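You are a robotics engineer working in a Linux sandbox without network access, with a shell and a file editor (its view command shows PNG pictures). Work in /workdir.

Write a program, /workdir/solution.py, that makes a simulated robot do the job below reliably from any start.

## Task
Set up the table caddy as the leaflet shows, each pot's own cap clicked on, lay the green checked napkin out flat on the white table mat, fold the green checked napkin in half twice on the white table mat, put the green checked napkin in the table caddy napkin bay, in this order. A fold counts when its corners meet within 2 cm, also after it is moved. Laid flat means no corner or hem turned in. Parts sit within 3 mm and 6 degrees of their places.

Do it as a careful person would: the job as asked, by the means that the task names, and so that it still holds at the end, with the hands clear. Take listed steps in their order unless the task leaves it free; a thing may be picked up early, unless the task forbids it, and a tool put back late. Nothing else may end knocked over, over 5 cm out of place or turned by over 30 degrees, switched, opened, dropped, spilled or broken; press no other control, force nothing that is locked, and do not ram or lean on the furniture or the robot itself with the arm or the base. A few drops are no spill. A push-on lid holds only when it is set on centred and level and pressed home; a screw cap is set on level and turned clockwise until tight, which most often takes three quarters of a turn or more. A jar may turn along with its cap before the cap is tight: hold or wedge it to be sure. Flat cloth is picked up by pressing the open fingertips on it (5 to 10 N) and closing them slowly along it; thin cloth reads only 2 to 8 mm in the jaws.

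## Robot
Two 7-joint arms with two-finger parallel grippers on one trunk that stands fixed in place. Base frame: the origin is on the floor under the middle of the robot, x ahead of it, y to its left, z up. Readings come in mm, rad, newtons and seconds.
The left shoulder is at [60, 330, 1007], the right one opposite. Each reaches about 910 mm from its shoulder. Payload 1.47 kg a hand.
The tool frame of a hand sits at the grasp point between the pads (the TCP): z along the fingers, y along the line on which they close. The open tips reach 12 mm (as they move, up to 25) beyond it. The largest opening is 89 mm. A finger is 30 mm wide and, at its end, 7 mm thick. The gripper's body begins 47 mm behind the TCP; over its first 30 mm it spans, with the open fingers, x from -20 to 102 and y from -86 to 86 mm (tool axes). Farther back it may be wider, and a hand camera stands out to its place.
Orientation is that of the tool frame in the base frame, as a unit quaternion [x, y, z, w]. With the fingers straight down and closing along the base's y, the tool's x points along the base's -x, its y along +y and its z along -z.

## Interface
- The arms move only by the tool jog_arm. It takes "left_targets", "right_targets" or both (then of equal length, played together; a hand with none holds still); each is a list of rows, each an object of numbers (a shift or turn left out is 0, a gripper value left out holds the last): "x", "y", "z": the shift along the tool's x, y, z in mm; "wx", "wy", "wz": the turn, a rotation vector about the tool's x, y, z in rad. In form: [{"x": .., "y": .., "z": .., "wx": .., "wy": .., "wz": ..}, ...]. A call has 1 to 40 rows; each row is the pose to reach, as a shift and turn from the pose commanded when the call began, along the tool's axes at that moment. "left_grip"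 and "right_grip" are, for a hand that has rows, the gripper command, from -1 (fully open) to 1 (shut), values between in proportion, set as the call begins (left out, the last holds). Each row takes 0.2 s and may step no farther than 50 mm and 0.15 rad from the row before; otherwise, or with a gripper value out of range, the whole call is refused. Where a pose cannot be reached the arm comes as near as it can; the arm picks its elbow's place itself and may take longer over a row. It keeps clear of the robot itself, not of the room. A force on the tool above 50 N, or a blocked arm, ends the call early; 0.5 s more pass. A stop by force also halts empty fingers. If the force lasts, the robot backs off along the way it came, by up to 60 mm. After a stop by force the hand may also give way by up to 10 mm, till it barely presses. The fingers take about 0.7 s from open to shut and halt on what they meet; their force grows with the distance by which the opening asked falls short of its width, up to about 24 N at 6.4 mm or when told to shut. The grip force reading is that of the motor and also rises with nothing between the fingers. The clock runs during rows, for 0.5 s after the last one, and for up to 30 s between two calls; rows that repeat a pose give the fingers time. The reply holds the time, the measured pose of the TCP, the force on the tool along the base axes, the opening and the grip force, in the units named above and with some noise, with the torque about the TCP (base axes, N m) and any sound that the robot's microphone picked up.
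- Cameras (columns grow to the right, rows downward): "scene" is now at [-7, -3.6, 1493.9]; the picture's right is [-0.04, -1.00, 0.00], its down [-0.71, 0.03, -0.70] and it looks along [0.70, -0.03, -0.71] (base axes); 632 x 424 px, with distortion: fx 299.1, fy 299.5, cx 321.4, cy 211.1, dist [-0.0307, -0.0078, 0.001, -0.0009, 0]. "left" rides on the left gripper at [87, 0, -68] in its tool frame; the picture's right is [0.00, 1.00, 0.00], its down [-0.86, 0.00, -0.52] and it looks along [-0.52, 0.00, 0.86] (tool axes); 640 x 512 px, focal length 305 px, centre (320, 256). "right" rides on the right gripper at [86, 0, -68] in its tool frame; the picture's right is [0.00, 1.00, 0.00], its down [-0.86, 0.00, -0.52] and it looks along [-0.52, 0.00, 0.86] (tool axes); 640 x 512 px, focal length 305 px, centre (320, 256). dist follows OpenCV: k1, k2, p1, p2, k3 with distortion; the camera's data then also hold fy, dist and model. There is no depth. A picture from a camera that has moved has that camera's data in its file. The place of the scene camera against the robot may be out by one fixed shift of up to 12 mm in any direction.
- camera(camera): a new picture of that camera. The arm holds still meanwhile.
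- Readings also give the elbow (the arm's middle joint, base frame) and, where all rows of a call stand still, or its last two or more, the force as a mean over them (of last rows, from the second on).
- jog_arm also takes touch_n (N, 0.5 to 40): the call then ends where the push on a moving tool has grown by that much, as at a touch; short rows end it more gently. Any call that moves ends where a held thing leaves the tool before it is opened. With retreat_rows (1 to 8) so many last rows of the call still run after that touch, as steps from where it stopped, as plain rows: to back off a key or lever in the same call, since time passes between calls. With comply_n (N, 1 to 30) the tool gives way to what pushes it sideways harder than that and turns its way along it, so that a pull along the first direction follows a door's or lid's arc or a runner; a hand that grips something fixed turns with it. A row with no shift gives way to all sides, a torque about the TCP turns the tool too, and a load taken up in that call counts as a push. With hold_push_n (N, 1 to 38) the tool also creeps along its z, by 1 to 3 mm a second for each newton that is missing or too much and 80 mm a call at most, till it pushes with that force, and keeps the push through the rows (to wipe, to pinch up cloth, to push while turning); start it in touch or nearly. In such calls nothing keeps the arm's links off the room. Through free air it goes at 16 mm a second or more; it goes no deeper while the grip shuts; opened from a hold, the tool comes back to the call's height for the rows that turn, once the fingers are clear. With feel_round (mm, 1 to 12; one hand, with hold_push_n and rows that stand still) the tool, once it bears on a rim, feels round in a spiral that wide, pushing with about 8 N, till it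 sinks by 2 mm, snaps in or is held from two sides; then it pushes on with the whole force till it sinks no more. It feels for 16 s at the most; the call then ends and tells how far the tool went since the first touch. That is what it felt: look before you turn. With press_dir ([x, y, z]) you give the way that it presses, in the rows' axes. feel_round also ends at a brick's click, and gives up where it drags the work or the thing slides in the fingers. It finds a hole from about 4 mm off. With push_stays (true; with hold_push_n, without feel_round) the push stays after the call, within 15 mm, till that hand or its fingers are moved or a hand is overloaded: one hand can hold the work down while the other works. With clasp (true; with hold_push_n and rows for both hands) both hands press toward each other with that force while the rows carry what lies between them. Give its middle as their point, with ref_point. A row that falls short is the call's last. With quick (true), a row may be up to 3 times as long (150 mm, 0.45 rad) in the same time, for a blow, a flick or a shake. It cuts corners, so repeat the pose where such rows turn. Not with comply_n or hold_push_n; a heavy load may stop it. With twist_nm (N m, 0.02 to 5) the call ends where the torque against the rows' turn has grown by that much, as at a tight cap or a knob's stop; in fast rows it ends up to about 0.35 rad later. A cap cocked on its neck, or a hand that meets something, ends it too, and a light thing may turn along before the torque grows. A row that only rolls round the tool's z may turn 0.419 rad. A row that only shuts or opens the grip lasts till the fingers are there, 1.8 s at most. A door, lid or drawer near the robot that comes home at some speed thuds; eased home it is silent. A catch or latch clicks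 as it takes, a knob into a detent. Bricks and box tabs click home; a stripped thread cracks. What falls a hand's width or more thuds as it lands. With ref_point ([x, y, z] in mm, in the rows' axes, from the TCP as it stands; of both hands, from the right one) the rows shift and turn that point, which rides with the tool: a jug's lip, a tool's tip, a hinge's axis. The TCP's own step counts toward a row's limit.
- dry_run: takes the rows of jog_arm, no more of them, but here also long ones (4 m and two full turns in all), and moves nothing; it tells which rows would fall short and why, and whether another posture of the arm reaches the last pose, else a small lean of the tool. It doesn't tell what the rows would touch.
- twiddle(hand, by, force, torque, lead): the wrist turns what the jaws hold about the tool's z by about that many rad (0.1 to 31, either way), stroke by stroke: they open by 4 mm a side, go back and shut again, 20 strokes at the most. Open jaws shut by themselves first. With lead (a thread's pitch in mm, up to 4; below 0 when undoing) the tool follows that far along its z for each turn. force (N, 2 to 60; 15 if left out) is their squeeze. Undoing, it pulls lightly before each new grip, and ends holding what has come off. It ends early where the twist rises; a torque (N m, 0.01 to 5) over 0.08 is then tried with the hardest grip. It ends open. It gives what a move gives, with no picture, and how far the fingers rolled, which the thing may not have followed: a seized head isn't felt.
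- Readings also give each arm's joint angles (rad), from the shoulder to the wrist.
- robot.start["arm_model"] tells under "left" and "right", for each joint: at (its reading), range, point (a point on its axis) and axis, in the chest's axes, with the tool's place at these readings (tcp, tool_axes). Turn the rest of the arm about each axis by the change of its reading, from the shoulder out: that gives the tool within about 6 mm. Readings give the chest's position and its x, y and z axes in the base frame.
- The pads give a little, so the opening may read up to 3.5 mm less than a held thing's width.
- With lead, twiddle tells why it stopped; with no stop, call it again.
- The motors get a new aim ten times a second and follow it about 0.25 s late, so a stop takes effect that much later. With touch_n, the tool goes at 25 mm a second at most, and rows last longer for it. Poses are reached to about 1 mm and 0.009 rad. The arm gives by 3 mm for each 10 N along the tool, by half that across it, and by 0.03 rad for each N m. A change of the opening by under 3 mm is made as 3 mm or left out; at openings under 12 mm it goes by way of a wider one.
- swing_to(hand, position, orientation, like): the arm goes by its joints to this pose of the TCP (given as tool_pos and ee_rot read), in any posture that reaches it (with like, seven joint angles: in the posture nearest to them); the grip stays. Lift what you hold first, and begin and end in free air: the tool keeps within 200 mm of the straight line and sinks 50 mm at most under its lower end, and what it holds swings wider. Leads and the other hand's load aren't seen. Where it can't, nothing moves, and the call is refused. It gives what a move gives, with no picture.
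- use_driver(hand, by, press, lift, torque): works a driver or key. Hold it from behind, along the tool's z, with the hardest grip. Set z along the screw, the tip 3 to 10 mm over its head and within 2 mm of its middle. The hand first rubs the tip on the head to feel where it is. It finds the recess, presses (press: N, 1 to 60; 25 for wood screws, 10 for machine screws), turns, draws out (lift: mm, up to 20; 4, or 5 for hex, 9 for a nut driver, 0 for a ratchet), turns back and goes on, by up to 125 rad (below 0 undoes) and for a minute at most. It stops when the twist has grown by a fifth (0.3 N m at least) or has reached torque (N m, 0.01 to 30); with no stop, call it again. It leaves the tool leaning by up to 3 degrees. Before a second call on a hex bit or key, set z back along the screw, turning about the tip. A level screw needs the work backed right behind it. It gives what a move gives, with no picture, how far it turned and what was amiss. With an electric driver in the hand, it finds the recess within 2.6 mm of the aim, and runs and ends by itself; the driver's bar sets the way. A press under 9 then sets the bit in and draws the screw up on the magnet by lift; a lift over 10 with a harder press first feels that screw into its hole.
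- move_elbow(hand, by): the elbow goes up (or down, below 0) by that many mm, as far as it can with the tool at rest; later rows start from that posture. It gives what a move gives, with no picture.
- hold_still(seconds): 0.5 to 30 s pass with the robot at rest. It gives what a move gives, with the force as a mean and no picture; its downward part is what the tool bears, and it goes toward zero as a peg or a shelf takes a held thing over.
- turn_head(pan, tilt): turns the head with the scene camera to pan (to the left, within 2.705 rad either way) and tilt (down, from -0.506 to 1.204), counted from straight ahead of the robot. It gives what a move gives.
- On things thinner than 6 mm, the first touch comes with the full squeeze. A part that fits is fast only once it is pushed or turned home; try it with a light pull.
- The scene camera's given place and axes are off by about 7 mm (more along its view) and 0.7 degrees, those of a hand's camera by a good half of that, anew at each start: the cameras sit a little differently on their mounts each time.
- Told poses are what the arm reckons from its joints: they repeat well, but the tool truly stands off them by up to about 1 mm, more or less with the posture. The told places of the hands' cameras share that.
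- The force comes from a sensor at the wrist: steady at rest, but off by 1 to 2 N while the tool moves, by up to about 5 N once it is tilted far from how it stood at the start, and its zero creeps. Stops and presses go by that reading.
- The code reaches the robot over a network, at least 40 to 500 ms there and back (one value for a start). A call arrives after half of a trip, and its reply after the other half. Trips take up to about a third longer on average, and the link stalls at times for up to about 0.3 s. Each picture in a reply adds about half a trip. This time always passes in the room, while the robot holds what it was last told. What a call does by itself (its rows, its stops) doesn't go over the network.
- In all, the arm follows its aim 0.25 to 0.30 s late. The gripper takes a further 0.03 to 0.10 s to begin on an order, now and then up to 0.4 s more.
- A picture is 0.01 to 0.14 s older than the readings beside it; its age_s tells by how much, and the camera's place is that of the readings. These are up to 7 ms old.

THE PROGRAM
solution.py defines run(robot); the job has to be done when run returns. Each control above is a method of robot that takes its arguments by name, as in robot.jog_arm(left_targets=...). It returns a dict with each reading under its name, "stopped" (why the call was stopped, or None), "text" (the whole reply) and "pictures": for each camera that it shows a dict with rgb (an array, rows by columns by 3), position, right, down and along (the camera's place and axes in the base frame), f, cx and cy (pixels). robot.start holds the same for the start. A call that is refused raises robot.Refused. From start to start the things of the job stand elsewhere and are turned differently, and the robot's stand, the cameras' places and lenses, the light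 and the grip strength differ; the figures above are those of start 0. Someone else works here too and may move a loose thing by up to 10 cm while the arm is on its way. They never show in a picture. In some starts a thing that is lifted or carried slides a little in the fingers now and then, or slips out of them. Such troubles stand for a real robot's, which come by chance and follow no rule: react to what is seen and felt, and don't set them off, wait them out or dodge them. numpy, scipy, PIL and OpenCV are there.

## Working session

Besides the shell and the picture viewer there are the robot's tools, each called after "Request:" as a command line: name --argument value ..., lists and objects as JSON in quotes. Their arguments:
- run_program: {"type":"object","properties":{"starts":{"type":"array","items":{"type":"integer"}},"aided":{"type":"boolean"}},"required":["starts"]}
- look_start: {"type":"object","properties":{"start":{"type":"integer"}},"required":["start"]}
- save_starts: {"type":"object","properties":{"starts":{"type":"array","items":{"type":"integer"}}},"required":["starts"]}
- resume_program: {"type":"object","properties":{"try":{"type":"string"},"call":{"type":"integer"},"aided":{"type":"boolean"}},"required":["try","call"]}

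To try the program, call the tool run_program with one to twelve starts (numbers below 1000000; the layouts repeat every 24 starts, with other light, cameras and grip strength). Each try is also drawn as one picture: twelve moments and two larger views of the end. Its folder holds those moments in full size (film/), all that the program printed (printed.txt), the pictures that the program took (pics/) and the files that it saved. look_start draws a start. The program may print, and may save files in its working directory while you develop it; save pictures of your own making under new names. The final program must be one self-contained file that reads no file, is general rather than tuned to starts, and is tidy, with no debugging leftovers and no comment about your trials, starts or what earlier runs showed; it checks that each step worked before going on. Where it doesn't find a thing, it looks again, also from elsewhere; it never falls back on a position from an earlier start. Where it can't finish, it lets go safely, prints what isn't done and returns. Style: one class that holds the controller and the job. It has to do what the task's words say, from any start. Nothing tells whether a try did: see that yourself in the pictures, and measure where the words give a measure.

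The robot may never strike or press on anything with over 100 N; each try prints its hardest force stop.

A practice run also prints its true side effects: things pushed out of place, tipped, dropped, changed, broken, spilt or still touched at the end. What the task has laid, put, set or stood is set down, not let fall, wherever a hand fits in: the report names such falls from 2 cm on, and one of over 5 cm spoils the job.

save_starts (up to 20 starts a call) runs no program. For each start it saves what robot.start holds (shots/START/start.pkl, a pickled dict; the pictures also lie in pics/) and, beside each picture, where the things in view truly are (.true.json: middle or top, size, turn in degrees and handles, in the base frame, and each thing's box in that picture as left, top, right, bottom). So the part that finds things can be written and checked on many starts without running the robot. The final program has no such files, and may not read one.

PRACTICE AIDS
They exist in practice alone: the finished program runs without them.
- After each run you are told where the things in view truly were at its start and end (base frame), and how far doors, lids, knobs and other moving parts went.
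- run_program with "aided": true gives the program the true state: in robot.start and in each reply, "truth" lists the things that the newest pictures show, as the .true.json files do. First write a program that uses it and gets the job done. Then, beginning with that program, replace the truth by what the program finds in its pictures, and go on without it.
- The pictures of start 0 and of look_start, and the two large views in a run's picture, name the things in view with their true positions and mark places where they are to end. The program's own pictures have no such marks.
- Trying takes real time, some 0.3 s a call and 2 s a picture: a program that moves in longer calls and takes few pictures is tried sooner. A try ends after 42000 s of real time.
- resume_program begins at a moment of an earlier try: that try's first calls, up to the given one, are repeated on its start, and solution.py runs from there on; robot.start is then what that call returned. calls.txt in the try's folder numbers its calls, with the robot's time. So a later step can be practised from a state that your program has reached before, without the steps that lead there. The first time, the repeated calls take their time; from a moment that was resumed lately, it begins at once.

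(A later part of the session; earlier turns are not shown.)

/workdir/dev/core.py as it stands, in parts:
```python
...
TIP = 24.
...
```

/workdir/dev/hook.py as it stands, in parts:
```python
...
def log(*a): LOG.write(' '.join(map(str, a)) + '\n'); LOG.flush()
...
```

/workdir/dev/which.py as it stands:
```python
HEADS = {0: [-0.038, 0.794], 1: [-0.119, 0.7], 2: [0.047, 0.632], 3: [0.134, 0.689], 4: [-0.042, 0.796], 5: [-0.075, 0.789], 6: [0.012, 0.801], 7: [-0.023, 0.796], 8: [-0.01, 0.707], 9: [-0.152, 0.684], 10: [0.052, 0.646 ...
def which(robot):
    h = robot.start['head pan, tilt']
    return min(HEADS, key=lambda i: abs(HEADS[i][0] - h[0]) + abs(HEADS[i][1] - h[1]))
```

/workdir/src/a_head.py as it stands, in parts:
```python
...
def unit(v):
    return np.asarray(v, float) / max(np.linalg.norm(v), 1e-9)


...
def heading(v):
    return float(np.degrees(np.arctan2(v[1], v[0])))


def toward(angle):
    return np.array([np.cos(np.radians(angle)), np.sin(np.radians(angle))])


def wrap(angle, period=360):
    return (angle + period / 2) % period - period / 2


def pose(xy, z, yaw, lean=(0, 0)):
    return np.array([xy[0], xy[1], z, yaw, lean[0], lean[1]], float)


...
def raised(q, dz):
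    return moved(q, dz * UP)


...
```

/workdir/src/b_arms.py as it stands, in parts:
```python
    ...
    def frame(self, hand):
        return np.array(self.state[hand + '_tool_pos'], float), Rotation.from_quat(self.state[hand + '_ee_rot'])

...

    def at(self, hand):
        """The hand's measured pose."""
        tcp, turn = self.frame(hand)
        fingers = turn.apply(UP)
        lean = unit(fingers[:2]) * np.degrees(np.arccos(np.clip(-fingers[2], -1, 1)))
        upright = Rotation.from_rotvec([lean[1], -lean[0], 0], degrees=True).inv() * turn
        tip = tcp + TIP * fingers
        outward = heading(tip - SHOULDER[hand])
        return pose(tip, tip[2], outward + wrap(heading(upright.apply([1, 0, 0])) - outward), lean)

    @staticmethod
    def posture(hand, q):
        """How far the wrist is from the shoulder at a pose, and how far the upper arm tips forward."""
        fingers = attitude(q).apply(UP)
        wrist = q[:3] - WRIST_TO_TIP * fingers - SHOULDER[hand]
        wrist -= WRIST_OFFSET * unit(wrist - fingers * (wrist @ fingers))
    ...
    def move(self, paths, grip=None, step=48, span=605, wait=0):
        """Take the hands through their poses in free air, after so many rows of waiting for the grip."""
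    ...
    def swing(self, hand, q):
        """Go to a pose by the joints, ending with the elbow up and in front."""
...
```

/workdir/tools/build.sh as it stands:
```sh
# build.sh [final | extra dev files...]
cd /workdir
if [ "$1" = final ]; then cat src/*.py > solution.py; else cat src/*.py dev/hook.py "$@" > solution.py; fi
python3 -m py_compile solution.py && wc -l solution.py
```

```bash
cd /workdir && python3 - <<'E'
import re
s=open('src/b_arms.py').read()
old=s[s.index("    def at(self, hand):"):s.index("    @staticmethod\n    def posture")]
new='''    def at(self, hand):
        """The hand's measured pose."""
        tcp, turn = self.frame(hand)
        return self.pose_of(hand, tcp + TIP * turn.apply(UP), turn)

    @staticmethod
    def pose_of(hand, tip, turn):
        """The pose with the fingertips at a place and the tool frame turned so."""
        fingers = turn.apply(UP)
        lean = unit(fingers[:2]) * np.degrees(np.arccos(np.clip(-fingers[2], -1, 1)))
        upright = Rotation.from_rotvec([lean[1], -lean[0], 0], degrees=True).inv() * turn
        outward = heading(tip - SHOULDER[hand])
        return pose(tip, tip[2], outward + wrap(heading(upright.apply([1, 0, 0])) - outward), lean)

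'''
open('src/b_arms.py','w').write(s.replace(old,new))
E
cat > dev/k1.py <<'E'
SIDE = {LEFT: 1, RIGHT: -1}
def slanted(job, h, tip, tilt, splay):
    turn = Rotation.from_euler('xy', [-SIDE[h] * splay, -tilt], degrees=True) * Rotation.from_euler('xz', [180, SIDE[h] * 90], degrees=True)
    return job.pose_of(h, np.array(tip, float), turn)
def main(job):
    k = which(job.robot) % 8
    tilt, splay = ((45, 10), (45, 18), (45, 25), (55, 10), (55, 18), (55, 25), (50, 0), (62, 28))[k]
    log('TRY', tilt, splay)
    def go(tag, paths, **kw):
        try: job.move(paths, **kw)
        except RuntimeError as e: log('   FAIL', tag, str(e)[:150])
        log('  ', tag, *[f"{h[0]} q={np.round(job.state[h+'_joint angles'],2).tolist()} el={np.round(job.state[h+'_elbow']).astype(int).tolist()}".replace(', ', ',') for h in paths])
    job.swing(LEFT, pose((680, 390), 900, 0)); job.swing(RIGHT, pose((600, 0), 950, 0, (20, 10)))
    def fold(ys, tag):
        go(tag + ' ready', {h: [pose((540, y), 830, SIDE[h] * 90)] for h, y in ys.items()}, grip=48)
        go(tag + ' scoop', {h: [slanted(job, h, (x, y, z), tilt, splay) for x, z in ((490, 790), (478, 732), (512, 732), (512, 757))] for h, y in ys.items()}, span=None, step=30)
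        if len(ys) < 2: return
        go(tag + ' arc', {h: [slanted(job, h, (665 - 153 * np.cos(t), y, 765 + 130 * np.sin(t)), tilt + (28 - tilt) * min(t / 1.9, 1), splay) for t in np.radians(np.arange(15, 181, 15))] for h, y in ys.items()}, span=None)
        go(tag + ' off', {h: [slanted(job, h, (780, y, 860), 28, splay)] for h, y in ys.items()}, span=None)
        go('park', {LEFT: [pose((680, 390), 900, 0)]})
        go('view', {RIGHT: [pose((660, 70), 990, 30, 28 * toward(30))]})
    fold({LEFT: 240, RIGHT: -60}, 'f1')
    # turn
    a0, b0 = np.array([795., 232]), np.array([680., -52]); m0, m1 = (a0 + b0) / 2, np.array([695., 50]); paths = {LEFT: [], RIGHT: []}
    for t in np.linspace(0, 1, 7):
        hv = np.linalg.norm(a0 - m0) * toward(heading(a0 - m0) - 90 * t); m = m0 + (m1 - m0) * t + [0, 40 * np.sin(np.pi * t ** 0.7)]
        paths[LEFT].append(pose(m + hv, 790, 45 - 90 * t, 22 * toward(-15))); paths[RIGHT].append(pose(m - hv, 790, 90 - 90 * t, 22 * toward(40)))
    go('turn0', {h: [raised(W[0], 40), W[0]] for h, W in paths.items()}, grip=0, span=640)
    go('turn1', {h: W[1:4] for h, W in paths.items()}, span=640)
    go('turn2', {h: W[4:] for h, W in paths.items()}, span=640)
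    go('away', {RIGHT: [pose((560, -80), 880, 0, 25 * toward(30))]})
    go('park', {LEFT: [pose((680, 390), 900, 0)]})
    go('view', {RIGHT: [pose((660, 70), 990, 30, 28 * toward(30))]})
    fold({LEFT: 50 + 66, RIGHT: 50 - 66}, 'f2')
    fold({RIGHT: 50}, 'tr')
E
bash tools/build.sh dev/which.py dev/k1.py && python3 tools/mock.py 0 runs/019_start0/p04_flat.pkl; cat tools/logs.sh
```

```text
783 solution.py
ok 22 calls 54.6 s /tmp/tmpcyy_kwwb
# logs.sh RUN pattern
for d in $(ls -dv /workdir/runs/$(printf %03d $1)_*); do echo "== ${d##*start}"; grep -E "$2" $d/log.txt | sed -E 's/ q=.*//; s/ \([0-9]+s\)//; s/\.0([],])/\1/g' | cut -c1-${3:-170}; done
```

Request:
run_program --starts '[0,1,2,3,4,5,6,7]' --aided true

```text
start 0: the program ran to its end; ended at 74 s after 22 calls; force stops 0; side effects: none; picture: runs/020_start0/film.png
truly, at the start (base frame, mm): wooden table caddy middle [688.0, -230.0, 756.0], turned -96.0 degrees; salt cellar middle [579.0, -414.0, 778.0], turned 173.0 degrees; pepper pot middle [648.0, -422.0, 778.0], turned 173.0 degrees; toothpick pot middle [718.0, -430.0, 778.0], turned 173.0 degrees; white pot cap middle [640.0, -492.0, 755.0], turned 173.0 degrees; red pot cap middle [709.0, -500.0, 755.0], turned 173.0 degrees; green pot cap middle [570.0, -484.0, 755.0], turned 173.0 degrees; green checked napkin middle [688.0, 350.0, 759.0], its own corners [[692.0, 364.0, 741.0], [604.0, 409.0, 741.0], [657.0, 300.0, 741.0], [834.0, 322.0, 741.0]], 25% lying open; white table mat top [735.0, 79.0, 740.0], turned -90.0 degrees; table caddy napkin bay top [721.0, -233.0, 746.0], turned -96.0 degrees
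truly, at the end (base frame, mm): wooden table caddy middle [688.0, -230.0, 756.0], turned -96.0 degrees; salt cellar middle [579.0, -414.0, 778.0], turned 173.0 degrees; pepper pot middle [648.0, -422.0, 778.0], turned 173.0 degrees; toothpick pot middle [718.0, -430.0, 778.0], turned 173.0 degrees; white pot cap middle [640.0, -492.0, 755.0], turned 173.0 degrees; red pot cap middle [709.0, -500.0, 755.0], turned 173.0 degrees; green pot cap middle [570.0, -484.0, 755.0], turned 173.0 degrees; green checked napkin middle [688.0, 350.0, 759.0], its own corners [[692.0, 364.0, 741.0], [604.0, 409.0, 741.0], [657.0, 300.0, 741.0], [834.0, 322.0, 741.0]], 25% lying open; white table mat top [735.0, 79.0, 740.0], turned -90.0 degrees; table caddy napkin bay top [721.0, -233.0, 746.0], turned -96.0 degrees

start 1: the program ran to its end; ended at 71 s after 22 calls; force stops 0; side effects: none; picture: runs/020_start1/film.png
truly, at the start (base frame, mm): wooden table caddy middle [696.0, -240.0, 756.0], turned -78.0 degrees; salt cellar middle [605.0, -418.0, 778.0], turned 180.0 degrees; pepper pot middle [675.0, -418.0, 778.0], turned 180.0 degrees; toothpick pot middle [745.0, -418.0, 778.0], turned 180.0 degrees; white pot cap middle [675.0, -488.0, 755.0], turned 180.0 degrees; red pot cap middle [745.0, -488.0, 755.0], turned 180.0 degrees; green pot cap middle [605.0, -488.0, 755.0], turned 180.0 degrees; green checked napkin middle [688.0, 350.0, 759.0], its own corners [[692.0, 364.0, 741.0], [604.0, 409.0, 741.0], [657.0, 300.0, 741.0], [834.0, 322.0, 741.0]], 25% lying open; white table mat top [735.0, 79.0, 740.0], turned -90.0 degrees; table caddy napkin bay top [728.0, -233.0, 746.0], turned -78.0 degrees
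truly, at the end (base frame, mm): wooden table caddy middle [696.0, -240.0, 756.0], turned -78.0 degrees; salt cellar middle [605.0, -418.0, 778.0], turned 180.0 degrees; pepper pot middle [675.0, -418.0, 778.0], turned 180.0 degrees; toothpick pot middle [745.0, -418.0, 778.0], turned 180.0 degrees; white pot cap middle [675.0, -488.0, 755.0], turned 180.0 degrees; red pot cap middle [745.0, -488.0, 755.0], turned 180.0 degrees; green pot cap middle [605.0, -488.0, 755.0], turned 180.0 degrees; green checked napkin middle [688.0, 350.0, 759.0], its own corners [[692.0, 364.0, 741.0], [604.0, 409.0, 741.0], [657.0, 300.0, 741.0], [834.0, 322.0, 741.0]], 25% lying open; white table mat top [735.0, 79.0, 740.0], turned -90.0 degrees; table caddy napkin bay top [728.0, -233.0, 746.0], turned -78.0 degrees

start 2: the program ran to its end; ended at 72 s after 22 calls; force stops 0; side effects: none; picture: runs/020_start2/film.png
truly, at the start (base frame, mm): wooden table caddy middle [729.0, -226.0, 756.0], turned -98.0 degrees; salt cellar middle [620.0, -430.0, 778.0], turned -173.0 degrees; pepper pot middle [689.0, -422.0, 778.0], turned -173.0 degrees; toothpick pot middle [759.0, -414.0, 778.0], turned -173.0 degrees; white pot cap middle [697.0, -491.0, 755.0], turned -173.0 degrees; red pot cap middle [767.0, -483.0, 755.0], turned -173.0 degrees; green pot cap middle [628.0, -499.0, 755.0], turned -173.0 degrees; green checked napkin middle [688.0, 350.0, 759.0], its own corners [[692.0, 364.0, 741.0], [604.0, 409.0, 741.0], [657.0, 300.0, 741.0], [834.0, 322.0, 741.0]], 25% lying open; white table mat top [735.0, 79.0, 740.0], turned -90.0 degrees; table caddy napkin bay top [762.0, -231.0, 746.0], turned -98.0 degrees
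truly, at the end (base frame, mm): wooden table caddy middle [729.0, -226.0, 756.0], turned -98.0 degrees; salt cellar middle [620.0, -430.0, 778.0], turned -173.0 degrees; pepper pot middle [689.0, -422.0, 778.0], turned -173.0 degrees; toothpick pot middle [759.0, -414.0, 778.0], turned -173.0 degrees; white pot cap middle [697.0, -491.0, 755.0], turned -173.0 degrees; red pot cap middle [767.0, -483.0, 755.0], turned -173.0 degrees; green pot cap middle [628.0, -499.0, 755.0], turned -173.0 degrees; green checked napkin middle [688.0, 350.0, 759.0], its own corners [[692.0, 364.0, 741.0], [604.0, 409.0, 741.0], [657.0, 300.0, 741.0], [834.0, 322.0, 741.0]], 25% lying open; white table mat top [735.0, 79.0, 740.0], turned -90.0 degrees; table caddy napkin bay top [762.0, -231.0, 746.0], turned -98.0 degrees

start 3: the program ran to its end; ended at 68 s after 22 calls; force stops 0; side effects: none; picture: runs/020_start3/film.png
truly, at the start (base frame, mm): wooden table caddy middle [700.0, -219.0, 756.0], turned -100.0 degrees; salt cellar middle [574.0, -427.0, 778.0], turned -173.0 degrees; pepper pot middle [644.0, -418.0, 778.0], turned -173.0 degrees; toothpick pot middle [713.0, -410.0, 778.0], turned -173.0 degrees; white pot cap middle [652.0, -488.0, 755.0], turned -173.0 degrees; red pot cap middle [722.0, -479.0, 755.0], turned -173.0 degrees; green pot cap middle [583.0, -496.0, 755.0], turned -173.0 degrees; green checked napkin middle [688.0, 350.0, 759.0], its own corners [[692.0, 364.0, 741.0], [604.0, 409.0, 741.0], [657.0, 300.0, 741.0], [834.0, 322.0, 741.0]], 25% lying open; white table mat top [735.0, 79.0, 740.0], turned -90.0 degrees; table caddy napkin bay top [733.0, -225.0, 746.0], turned -100.0 degrees
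truly, at the end (base frame, mm): wooden table caddy middle [700.0, -219.0, 756.0], turned -100.0 degrees; salt cellar middle [574.0, -427.0, 778.0], turned -173.0 degrees; pepper pot middle [644.0, -418.0, 778.0], turned -173.0 degrees; toothpick pot middle [713.0, -410.0, 778.0], turned -173.0 degrees; white pot cap middle [652.0, -488.0, 755.0], turned -173.0 degrees; red pot cap middle [722.0, -479.0, 755.0], turned -173.0 degrees; green pot cap middle [583.0, -496.0, 755.0], turned -173.0 degrees; green checked napkin middle [688.0, 350.0, 759.0], its own corners [[692.0, 364.0, 741.0], [604.0, 409.0, 741.0], [657.0, 300.0, 741.0], [834.0, 322.0, 741.0]], 25% lying open; white table mat top [735.0, 79.0, 740.0], turned -90.0 degrees; table caddy napkin bay top [733.0, -225.0, 746.0], turned -100.0 degrees

start 4: the program ran to its end; ended at 73 s after 22 calls; force stops 0; side effects: none; picture: runs/020_start4/film.png
truly, at the start (base frame, mm): wooden table caddy middle [713.0, -215.0, 756.0], turned -83.0 degrees; salt cellar middle [606.0, -400.0, 778.0], turned 166.0 degrees; pepper pot middle [673.0, -417.0, 778.0], turned 166.0 degrees; toothpick pot middle [741.0, -434.0, 778.0], turned 166.0 degrees; white pot cap middle [656.0, -485.0, 755.0], turned 166.0 degrees; red pot cap middle [724.0, -502.0, 755.0], turned 166.0 degrees; green pot cap middle [589.0, -468.0, 755.0], turned 166.0 degrees; green checked napkin middle [688.0, 350.0, 759.0], its own corners [[692.0, 364.0, 741.0], [604.0, 409.0, 741.0], [657.0, 300.0, 741.0], [834.0, 322.0, 741.0]], 25% lying open; white table mat top [735.0, 79.0, 740.0], turned -90.0 degrees; table caddy napkin bay top [746.0, -210.0, 746.0], turned -83.0 degrees
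truly, at the end (base frame, mm): wooden table caddy middle [713.0, -215.0, 756.0], turned -83.0 degrees; salt cellar middle [606.0, -400.0, 778.0], turned 166.0 degrees; pepper pot middle [673.0, -417.0, 778.0], turned 166.0 degrees; toothpick pot middle [741.0, -434.0, 778.0], turned 166.0 degrees; white pot cap middle [656.0, -485.0, 755.0], turned 166.0 degrees; red pot cap middle [724.0, -502.0, 755.0], turned 166.0 degrees; green pot cap middle [589.0, -468.0, 755.0], turned 166.0 degrees; green checked napkin middle [688.0, 350.0, 759.0], its own corners [[692.0, 364.0, 741.0], [604.0, 409.0, 741.0], [657.0, 300.0, 741.0], [834.0, 322.0, 741.0]], 25% lying open; white table mat top [735.0, 79.0, 740.0], turned -90.0 degrees; table caddy napkin bay top [746.0, -210.0, 746.0], turned -83.0 degrees

start 5: the program ran to its end; ended at 72 s after 22 calls; force stops 0; side effects: none; picture: runs/020_start5/film.png
truly, at the start (base frame, mm): wooden table caddy middle [733.0, -250.0, 756.0], turned -91.0 degrees; salt cellar middle [605.0, -418.0, 778.0], turned 180.0 degrees; pepper pot middle [675.0, -418.0, 778.0], turned 180.0 degrees; toothpick pot middle [745.0, -418.0, 778.0], turned 180.0 degrees; white pot cap middle [675.0, -488.0, 755.0], turned 180.0 degrees; red pot cap middle [745.0, -488.0, 755.0], turned 180.0 degrees; green pot cap middle [605.0, -488.0, 755.0], turned 180.0 degrees; green checked napkin middle [688.0, 350.0, 759.0], its own corners [[692.0, 364.0, 741.0], [604.0, 409.0, 741.0], [657.0, 300.0, 741.0], [834.0, 322.0, 741.0]], 25% lying open; white table mat top [735.0, 79.0, 740.0], turned -90.0 degrees; table caddy napkin bay top [766.0, -250.0, 746.0], turned -91.0 degrees; little grey board middle [675.0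, -453.0, 744.0], turned -90.0 degrees
truly, at the end (base frame, mm): wooden table caddy middle [733.0, -250.0, 756.0], turned -91.0 degrees; salt cellar middle [605.0, -418.0, 778.0], turned 180.0 degrees; pepper pot middle [675.0, -418.0, 778.0], turned 180.0 degrees; toothpick pot middle [745.0, -418.0, 778.0], turned 180.0 degrees; white pot cap middle [675.0, -488.0, 755.0], turned 180.0 degrees; red pot cap middle [745.0, -488.0, 755.0], turned 180.0 degrees; green pot cap middle [605.0, -488.0, 755.0], turned 180.0 degrees; green checked napkin middle [688.0, 350.0, 759.0], its own corners [[692.0, 364.0, 741.0], [604.0, 409.0, 741.0], [657.0, 300.0, 741.0], [834.0, 322.0, 741.0]], 25% lying open; white table mat top [735.0, 79.0, 740.0], turned -90.0 degrees; table caddy napkin bay top [766.0, -250.0, 746.0], turned -91.0 degrees

start 6: the program ran to its end; ended at 72 s after 22 calls; force stops 0; side effects: none; picture: runs/020_start6/film.png
truly, at the start (base frame, mm): wooden table caddy middle [692.0, -217.0, 756.0], turned -82.0 degrees; salt cellar middle [600.0, -424.0, 778.0], turned -178.0 degrees; pepper pot middle [670.0, -422.0, 778.0], turned -178.0 degrees; toothpick pot middle [740.0, -420.0, 778.0], turned -178.0 degrees; white pot cap middle [672.0, -492.0, 755.0], turned -178.0 degrees; red pot cap middle [742.0, -490.0, 755.0], turned -178.0 degrees; green pot cap middle [602.0, -494.0, 755.0], turned -178.0 degrees; green checked napkin middle [688.0, 350.0, 759.0], its own corners [[692.0, 364.0, 741.0], [604.0, 409.0, 741.0], [657.0, 300.0, 741.0], [834.0, 322.0, 741.0]], 25% lying open; white table mat top [735.0, 79.0, 740.0], turned -90.0 degrees; table caddy napkin bay top [725.0, -213.0, 746.0], turned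 -82.0 degrees
truly, at the end (base frame, mm): wooden table caddy middle [692.0, -217.0, 756.0], turned -82.0 degrees; salt cellar middle [600.0, -424.0, 778.0], turned -178.0 degrees; pepper pot middle [670.0, -422.0, 778.0], turned -178.0 degrees; toothpick pot middle [740.0, -420.0, 778.0], turned -178.0 degrees; white pot cap middle [672.0, -492.0, 755.0], turned -178.0 degrees; red pot cap middle [742.0, -490.0, 755.0], turned -178.0 degrees; green pot cap middle [602.0, -494.0, 755.0], turned -178.0 degrees; green checked napkin middle [689.0, 350.0, 759.0], its own corners [[692.0, 364.0, 741.0], [604.0, 409.0, 741.0], [657.0, 300.0, 741.0], [834.0, 324.0, 741.0]], 25% lying open; white table mat top [735.0, 79.0, 740.0], turned -90.0 degrees; table caddy napkin bay top [725.0, -213.0, 746.0], turned -82.0 degrees

start 7: the program ran to its end; ended at 62 s after 22 calls; force stops 0; side effects: none; picture: runs/020_start7/film.png
truly, at the start (base frame, mm): wooden table caddy middle [702.0, -218.0, 756.0], turned -71.0 degrees; salt cellar middle [603.0, -422.0, 778.0], turned -176.0 degrees; pepper pot middle [673.0, -418.0, 778.0], turned -176.0 degrees; toothpick pot middle [743.0, -413.0, 778.0], turned -176.0 degrees; white pot cap middle [678.0, -487.0, 755.0], turned -176.0 degrees; red pot cap middle [748.0, -483.0, 755.0], turned -176.0 degrees; green pot cap middle [608.0, -492.0, 755.0], turned -176.0 degrees; green checked napkin middle [688.0, 350.0, 759.0], its own corners [[692.0, 364.0, 741.0], [604.0, 409.0, 741.0], [657.0, 300.0, 741.0], [834.0, 322.0, 741.0]], 25% lying open; white table mat top [735.0, 79.0, 740.0], turned -90.0 degrees; table caddy napkin bay top [733.0, -208.0, 746.0], turned -71.0 degrees
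truly, at the end (base frame, mm): wooden table caddy middle [707.0, -221.0, 756.0], turned -74.0 degrees; salt cellar middle [603.0, -422.0, 778.0], turned -176.0 degrees; pepper pot middle [673.0, -418.0, 778.0], turned -176.0 degrees; toothpick pot middle [743.0, -413.0, 778.0], turned -176.0 degrees; white pot cap middle [678.0, -487.0, 755.0], turned -176.0 degrees; red pot cap middle [748.0, -483.0, 755.0], turned -176.0 degrees; green pot cap middle [608.0, -492.0, 755.0], turned -176.0 degrees; green checked napkin middle [688.0, 350.0, 759.0], its own corners [[692.0, 364.0, 741.0], [604.0, 409.0, 741.0], [657.0, 300.0, 741.0], [834.0, 322.0, 741.0]], 25% lying open; white table mat top [735.0, 79.0, 740.0], turned -90.0 degrees; table caddy napkin bay top [739.0, -212.0, 746.0], turned -74.0 degrees
```

```bash
cd /workdir && for s in 0 1 2 3 4 5 6 7; do echo "== $s"; grep -E 'TRY|scoop|FAIL|ELBOW|!' runs/020_start$s/log.txt | sed -E 's/^#([0-9]+) t=[0-9]+ move/#\1/; s/w=[0-9.]+ Fz=[-0-9.]+//g' | cut -c1-230; done
```

```text
== 0
TRY 45 10
   ! ELBOW [253.1, 385.9, 1226.1] [-0.436, 0.593, 0.637, 2.784, 0.18, -0.946, 1.306]
   f1 scoop l q=[-0.44,0.59,0.64,2.78,0.18,-0.95,1.31] el=[253,386,1226] r q=[1.53,0.76,-0.89,2.57,-0.09,-0.62,2.58] el=[111,-107,1197]
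   ! ELBOW [328.0, 394.1, 1120.0] [-0.339, 1.03, 0.576, 1.375, -0.679, 0.401, 1.96]
   ! ELBOW [282.1, 404.9, 1190.0] [-0.469, 0.768, 0.7, 1.59, -0.604, 0.48, 1.97]
#7 l[732,294,886,45,15,-6]  ! the left forearm leant on something, up to 57 N ! stopped in row 8 (left hand): the arm was blocked (forearm on something outside); the commanded pose is now th
   ! ELBOW [259.9, 421.8, 1207.0] [-0.607, 0.705, 0.838, 1.545, -0.555, 0.862, 1.122]
   FAIL park a move was stopped: stopped in row 8 (left hand): the arm was blocked (forearm on something outside); the commanded pose is now the measured one
   ! ELBOW [259.9, 421.8, 1207.0] [-0.609, 0.705, 0.84, 1.545, -0.555, 0.862, 1.121]
   ! ELBOW [321.2, 386.0, 1139.1] [-0.326, 0.963, 0.635, 1.354, -0.709, 0.639, 1.276]
#13 l[700,339,886,-6,4,-1]  ! the left forearm leant on something, up to 36 N ! stopped in row 10 (left hand): the arm was blocked (forearm on something outside); the commanded pose is now t
   ! ELBOW [265.0, 428.1, 1199.0] [-0.62, 0.745, 0.86, 1.417, -0.572, 1.164, 0.185]
   FAIL park a move was stopped: stopped in row 10 (left hand): the arm was blocked (forearm on something outside); the commanded pose is now the measured one
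#14 r[660,70,990,30,24,14]  ! the left forearm leant on something, up to 13 N
   ! ELBOW [265.0, 428.1, 1199.0] [-0.62, 0.745, 0.86, 1.417, -0.571, 1.164, 0.185]
#15 l[541,116,829,90,0,0]  r[541,-16,829,-90,0,0]  ! the left forearm leant on something, up to 13 N
   f2 scoop l q=[1.15,0.6,-0.6,2.66,0.06,-0.76,2.21] el=[169,158,1224] r q=[1.59,0.78,-0.86,2.48,-0.01,-0.52,2.58] el=[96,-99,1191]
   tr scoop r q=[1.66,0.83,-0.85,2.32,0.07,-0.35,2.6] el=[77,-87,1178]
== 1
TRY 45 18
   f1 scoop l q=[0.21,0.2,-0.07,2.56,2.66,0.49,-1.02] el=[169,310,1283] r q=[1.12,0.65,-0.56,2.59,-0.08,-0.82,2.31] el=[177,-151,1214]
#12 r[554,82,803,0,15,13]  ! right hand out of reach, approached as far as the arm can: row 1 (row 1: the arm would meet the other arm; sho
   f2 scoop l q=[0.29,0.55,0.18,2.67,0.1,-0.91,1.75] el=[247,264,1229] r q=[1.22,0.66,-0.53,2.51,0.06,-0.73,2.3] el=[160,-137,1210]
#19 l[706,297,892,22,8,-6]  ! the left forearm leant on something, up to 52 N ! stopped in row 11 (left hand): the arm was blocked (forearm on something outside); the commanded pose is now t
   ! ELBOW [260.0, 420.1, 1207.9] [-0.606, 0.707, 0.86, 1.485, -0.501, 1.049, 0.693]
   FAIL park a move was stopped: stopped in row 11 (left hand): the arm was blocked (forearm on something outside); the commanded pose is now the measured one
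   ! ELBOW [260.0, 420.9, 1208.0] [-0.607, 0.707, 0.86, 1.485, -0.501, 1.047, 0.691]
   ! ELBOW [260.1, 419.9, 1207.9] [-0.606, 0.707, 0.86, 1.485, -0.501, 1.047, 0.691]
   ! ELBOW [260.1, 419.9, 1207.9] [-0.606, 0.707, 0.86, 1.485, -0.501, 1.047, 0.691]
   tr scoop r q=[1.51,0.81,-0.77,2.36,-0.07,-0.58,2.64] el=[111,-94,1181]
== 2
TRY 45 25
   f1 scoop l q=[0.12,0.22,-0.06,2.58,2.38,0.6,-0.85] el=[175,319,1282] r q=[0.1,0.66,0.45,2.58,0.1,-0.92,1.63] el=[273,-287,1210]
#12 r[554,80,803,0,15,13]  ! right hand out of reach, approached as far as the arm can: row 1 (row 1: the arm would meet the other arm; sho
   ! ELBOW [287.1, 386.1, 1191.2] [-0.398, 0.77, 0.771, 2.672, 0.082, -0.932, 1.307]
   f2 scoop l q=[-0.4,0.77,0.77,2.67,0.08,-0.93,1.31] el=[287,386,1191] r q=[0.91,0.65,-0.32,2.51,-0.1,-0.87,2.23] el=[207,-168,1209]
#19 l[681,382,903,-1,0,0]  ! the left forearm leant on something, up to 35 N
   ! ELBOW [258.1, 422.0, 1208.9] [-0.602, 0.688, 0.75, 1.367, -0.466, 1.269, 0.161]
#20 r[660,72,990,30,24,14]  ! the left forearm leant on something, up to 30 N
   ! ELBOW [258.1, 422.0, 1208.9] [-0.6, 0.688, 0.747, 1.363, -0.468, 1.271, 0.162]
#21 r[539,50,830,-90,0,0]  ! the left forearm leant on something, up to 30 N
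   ! ELBOW [258.1, 422.0, 1208.9] [-0.599, 0.688, 0.747, 1.363, -0.468, 1.271, 0.162]
#22 r[512,49,757,-79,41,28]  ! the left forearm leant on something, up to 37 N
   ! ELBOW [258.1, 422.0, 1208.9] [-0.599, 0.689, 0.747, 1.363, -0.468, 1.271, 0.162]
   tr scoop r q=[1.36,0.81,-0.71,2.36,-0.22,-0.76,2.65] el=[144,-103,1180]
== 3
TRY 55 10
   f1 scoop l q=[-0.31,0.78,0.47,2.76,0.04,-1.29,1.32] el=[295,380,1183] r q=[1.65,1.0,-0.9,2.58,0.12,-0.79,2.65] el=[80,-64,1139]
   ! ELBOW [280.1, 394.9, 1196.1] [-0.421, 0.733, 0.628, 1.606, -0.515, 0.45, 1.909]
#7 l[731,309,882,44,15,-6]  ! the left forearm leant on something, up to 16 N ! stopped in row 8 (left hand): the arm was blocked (forearm on something outside); the commanded pose is now th
   ! ELBOW [259.1, 428.0, 1204.9] [-0.634, 0.714, 0.838, 1.545, -0.546, 0.866, 1.089]
   FAIL park a move was stopped: stopped in row 8 (left hand): the arm was blocked (forearm on something outside); the commanded pose is now the measured one
#8 r[660,70,990,30,24,14]  ! the left forearm leant on something, up to 15 N
   ! ELBOW [259.1, 428.0, 1204.9] [-0.634, 0.714, 0.838, 1.543, -0.546, 0.867, 1.089]
#9 l[796,234,790,45,21,-6]  r[680,-51,792,90,17,14]  ! the left forearm leant on something, up to 12 N
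   ! ELBOW [320.9, 388.1, 1137.8] [-0.339, 0.972, 0.653, 1.353, -0.733, 0.648, 1.29]
#12 r[554,87,801,0,16,13]  ! right hand out of reach, approached as far as the arm can: row 1 (row 1: the arm would meet the other arm; sho
#13 l[700,333,884,-6,5,-1]  ! the left forearm leant on something, up to 41 N ! stopped in row 10 (left hand): the arm was blocked (forearm on something outside); the commanded pose is now t
   ! ELBOW [263.9, 419.1, 1205.0] [-0.585, 0.714, 0.806, 1.44, -0.532, 1.126, 0.175]
   FAIL park a move was stopped: stopped in row 10 (left hand): the arm was blocked (forearm on something outside); the commanded pose is now the measured one
   ! ELBOW [263.9, 419.1, 1205.0] [-0.585, 0.714, 0.806, 1.442, -0.532, 1.124, 0.175]
   f2 scoop l q=[1.26,0.82,-0.61,2.66,0.22,-1.01,2.27] el=[164,108,1176] r q=[1.74,1.01,-0.91,2.49,0.18,-0.66,2.66] el=[57,-61,1134]
   tr scoop r q=[1.82,1.06,-0.92,2.33,0.24,-0.46,2.66] el=[34,-57,1123]
== 4
TRY 55 18
#4 l[506,242,803,82,36,-14]  r[503,-59,800,-83,37,16]  ! the left forearm leant on something, up to 96 N ! stopped in row 8 (left hand): the arm was blocked (forearm on something outside); the commanded pose is now th
   ! ELBOW [162.0, 421.1, 1272.1] [-1.112, 0.405, 1.342, 2.803, 0.457, -0.476, 1.03]
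   FAIL f1 scoop a move was stopped: stopped in row 8 (left hand): the arm was blocked (forearm on something outside); the commanded pose is now the measured one
   f1 scoop l q=[-1.11,0.4,1.34,2.8,0.46,-0.48,1.03] el=[162,421,1272] r q=[1.36,0.4,-0.83,2.61,-0.27,-0.46,2.41] el=[128,-195,1264]
#5 l[508,243,803,82,38,-15]  r[505,-58,800,-83,39,16]  ! the left forearm leant on something, up to 43 N ! stopped in row 2 (left hand): the arm was blocked (forearm on something outside); the commanded pose is now th
   ! ELBOW [167.0, 420.0, 1270.2] [-1.066, 0.405, 1.258, 2.819, 0.332, -0.529, 1.114]
   FAIL f1 arc a move was stopped: stopped in row 2 (left hand): the arm was blocked (forearm on something outside); the commanded pose is now the measured one
   ! ELBOW [257.0, 388.0, 1223.2] [-0.387, 0.595, 0.403, 1.389, -0.234, 1.206, 0.033]
   ! ELBOW [257.2, 388.0, 1222.0] [-0.387, 0.595, 0.401, 1.388, -0.234, 1.208, 0.035]
#12 r[554,87,799,0,15,13]  ! right hand out of reach, approached as far as the arm can: row 1 (row 1: the arm would meet the other arm; sho
   ! ELBOW [257.0, 388.0, 1222.0] [-0.389, 0.595, 0.407, 1.389, -0.236, 1.203, 0.037]
   ! ELBOW [257.2, 388.0, 1222.9] [-0.389, 0.593, 0.407, 1.393, -0.236, 1.201, 0.038]
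   f2 scoop l q=[0.93,0.78,-0.42,2.65,0.04,-1.2,2.14] el=[221,150,1181] r q=[1.25,0.8,-0.48,2.49,0.28,-0.95,2.2] el=[159,-106,1176]
   ! ELBOW [312.1, 395.0, 1151.9] [-0.41, 0.944, 0.89, 1.478, -0.819, 0.525, 2.159]
#19 l[726,233,879,42,14,-10]  ! the left forearm leant on something, up to 48 N ! stopped in row 8 (left hand): the arm was blocked; the commanded pose is now the measured one
   ! ELBOW [275.1, 433.1, 1185.1] [-0.634, 0.827, 1.012, 1.524, -0.677, 0.913, 1.203]
   FAIL park a move was stopped: stopped in row 8 (left hand): the arm was blocked; the commanded pose is now the measured one
   ! ELBOW [275.1, 433.1, 1185.1] [-0.634, 0.829, 1.014, 1.524, -0.679, 0.913, 1.203]
   ! ELBOW [275.1, 433.1, 1185.1] [-0.634, 0.827, 1.012, 1.524, -0.677, 0.913, 1.203]
   ! ELBOW [276.0, 432.9, 1185.0] [-0.634, 0.829, 1.012, 1.522, -0.677, 0.913, 1.201]
   tr scoop r q=[1.66,1.0,-0.82,2.37,0.18,-0.7,2.6] el=[76,-62,1136]
== 5
TRY 55 25
   f1 scoop l q=[0.11,0.26,-0.09,2.66,2.55,0.84,-1.12] el=[185,321,1277] r q=[0.56,0.76,-0.0,2.56,0.04,-1.2,1.87] el=[263,-202,1184]
#12 r[554,77,805,0,15,13]  ! right hand out of reach, approached as far as the arm can: row 1 (row 1: the arm would meet the other arm; sho
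   f2 scoop l q=[-0.12,0.84,0.48,2.64,-0.06,-1.24,1.43] el=[310,334,1169] r q=[1.08,0.82,-0.42,2.49,0.05,-1.1,2.23] el=[196,-122,1171]
   ! ELBOW [307.9, 388.0, 1160.9] [-0.375, 0.899, 0.787, 1.515, -0.417, 0.407, 1.827]
#19 l[731,250,880,42,13,-13]  ! the left forearm leant on something, up to 22 N ! stopped in row 8 (left hand): the arm was blocked (forearm on something outside); the commanded pose is now th
   ! ELBOW [272.9, 435.1, 1187.0] [-0.642, 0.813, 0.963, 1.51, -0.559, 0.89, 1.094]
   FAIL park a move was stopped: stopped in row 8 (left hand): the arm was blocked (forearm on something outside); the commanded pose is now the measured one
#20 r[660,70,990,30,24,14]  ! the left forearm leant on something, up to 12 N
   ! ELBOW [272.9, 435.1, 1187.0] [-0.642, 0.813, 0.963, 1.51, -0.559, 0.892, 1.094]
#21 r[539,49,830,-90,0,0]  ! the left forearm leant on something, up to 11 N
   ! ELBOW [272.9, 435.1, 1187.0] [-0.642, 0.813, 0.963, 1.51, -0.559, 0.892, 1.093]
#22 r[512,50,757,-77,51,29]  ! the left forearm leant on something, up to 22 N
   ! ELBOW [272.9, 435.1, 1187.0] [-0.642, 0.812, 0.962, 1.51, -0.557, 0.89, 1.096]
   tr scoop r q=[1.28,0.87,-0.49,2.36,0.18,-0.94,2.29] el=[155,-93,1160]
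== 6
TRY 50 0
   f1 scoop l q=[1.02,0.69,-0.65,2.79,0.1,-0.98,2.13] el=[202,160,1206] r q=[1.81,0.94,-1.01,2.53,0.12,-0.41,2.67] el=[42,-73,1156]
#12 r[555,78,803,0,15,13]  ! right hand out of reach, approached as far as the arm can: row 1 (row 1: the arm would meet the other arm; sho
   f2 scoop l q=[1.34,0.69,-0.54,2.59,0.61,-0.69,1.98] el=[136,121,1205] r q=[1.85,0.97,-0.98,2.42,0.24,-0.29,2.61] el=[32,-70,1148]
   tr scoop r q=[1.9,1.05,-0.99,2.23,0.32,-0.1,2.6] el=[15,-62,1128]
== 7
TRY 62 28
   f1 scoop l q=[0.05,0.33,-0.11,2.69,2.5,1.05,-1.21] el=[204,328,1268] r q=[0.37,0.9,0.16,2.51,-0.01,-1.39,1.67] el=[300,-227,1149]
#12 r[554,79,803,0,15,13]  ! right hand out of reach, approached as far as the arm can: row 1 (row 1: the arm would meet the other arm; sho
   ! ELBOW [328.0, 439.1, 1076.9] [-0.515, 1.208, 0.798, 2.618, -0.162, -1.325, 0.894]
   f2 scoop l q=[-0.52,1.21,0.8,2.62,-0.16,-1.32,0.89] el=[328,439,1077] r q=[1.16,0.99,-0.5,2.45,0.11,-1.29,2.29] el=[191,-93,1130]
#17 l[512,113,769,73,55,-34]  r[516,-17,773,-74,56,33]  ! the left forearm leant on something, up to 33 N ! stopped in row 2 (left hand): the arm was blocked; the commanded pose is now the measured one
   ! ELBOW [323.0, 441.2, 1092.8] [-0.538, 1.157, 0.84, 2.646, -0.119, -1.286, 0.915]
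   FAIL f2 arc a move was stopped: stopped in row 2 (left hand): the arm was blocked; the commanded pose is now the measured one
#18 l[547,107,783,74,52,-34]  r[524,-15,770,-75,46,33]  ! the left forearm leant on something, up to 59 N ! stopped in row 3 (left hand): the arm was blocked; the commanded pose is now the measured one
   ! ELBOW [310.1, 443.0, 1122.9] [-0.578, 1.059, 0.918, 2.587, -0.026, -1.093, 0.963]
   FAIL f2 off a move was stopped: stopped in row 3 (left hand): the arm was blocked; the commanded pose is now the measured one
#19 l[547,106,782,74,51,-34]  ! the left forearm leant on something, up to 31 N ! stopped in row 2 (left hand): the arm was blocked; the commanded pose is now the measured one
   ! ELBOW [309.1, 441.9, 1126.0] [-0.576, 1.049, 0.927, 2.585, -0.007, -1.075, 0.965]
   FAIL park a move was stopped: stopped in row 2 (left hand): the arm was blocked; the commanded pose is now the measured one
   ! ELBOW [309.1, 441.9, 1126.0] [-0.576, 1.049, 0.927, 2.585, -0.009, -1.075, 0.965]
   ! ELBOW [309.1, 441.9, 1126.0] [-0.576, 1.049, 0.927, 2.585, -0.009, -1.075, 0.965]
   ! ELBOW [309.1, 441.9, 1126.0] [-0.576, 1.049, 0.927, 2.585, -0.009, -1.073, 0.965]
   tr scoop r q=[1.54,1.15,-0.76,2.35,0.18,-1.07,2.61] el=[106,-48,1092]
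```

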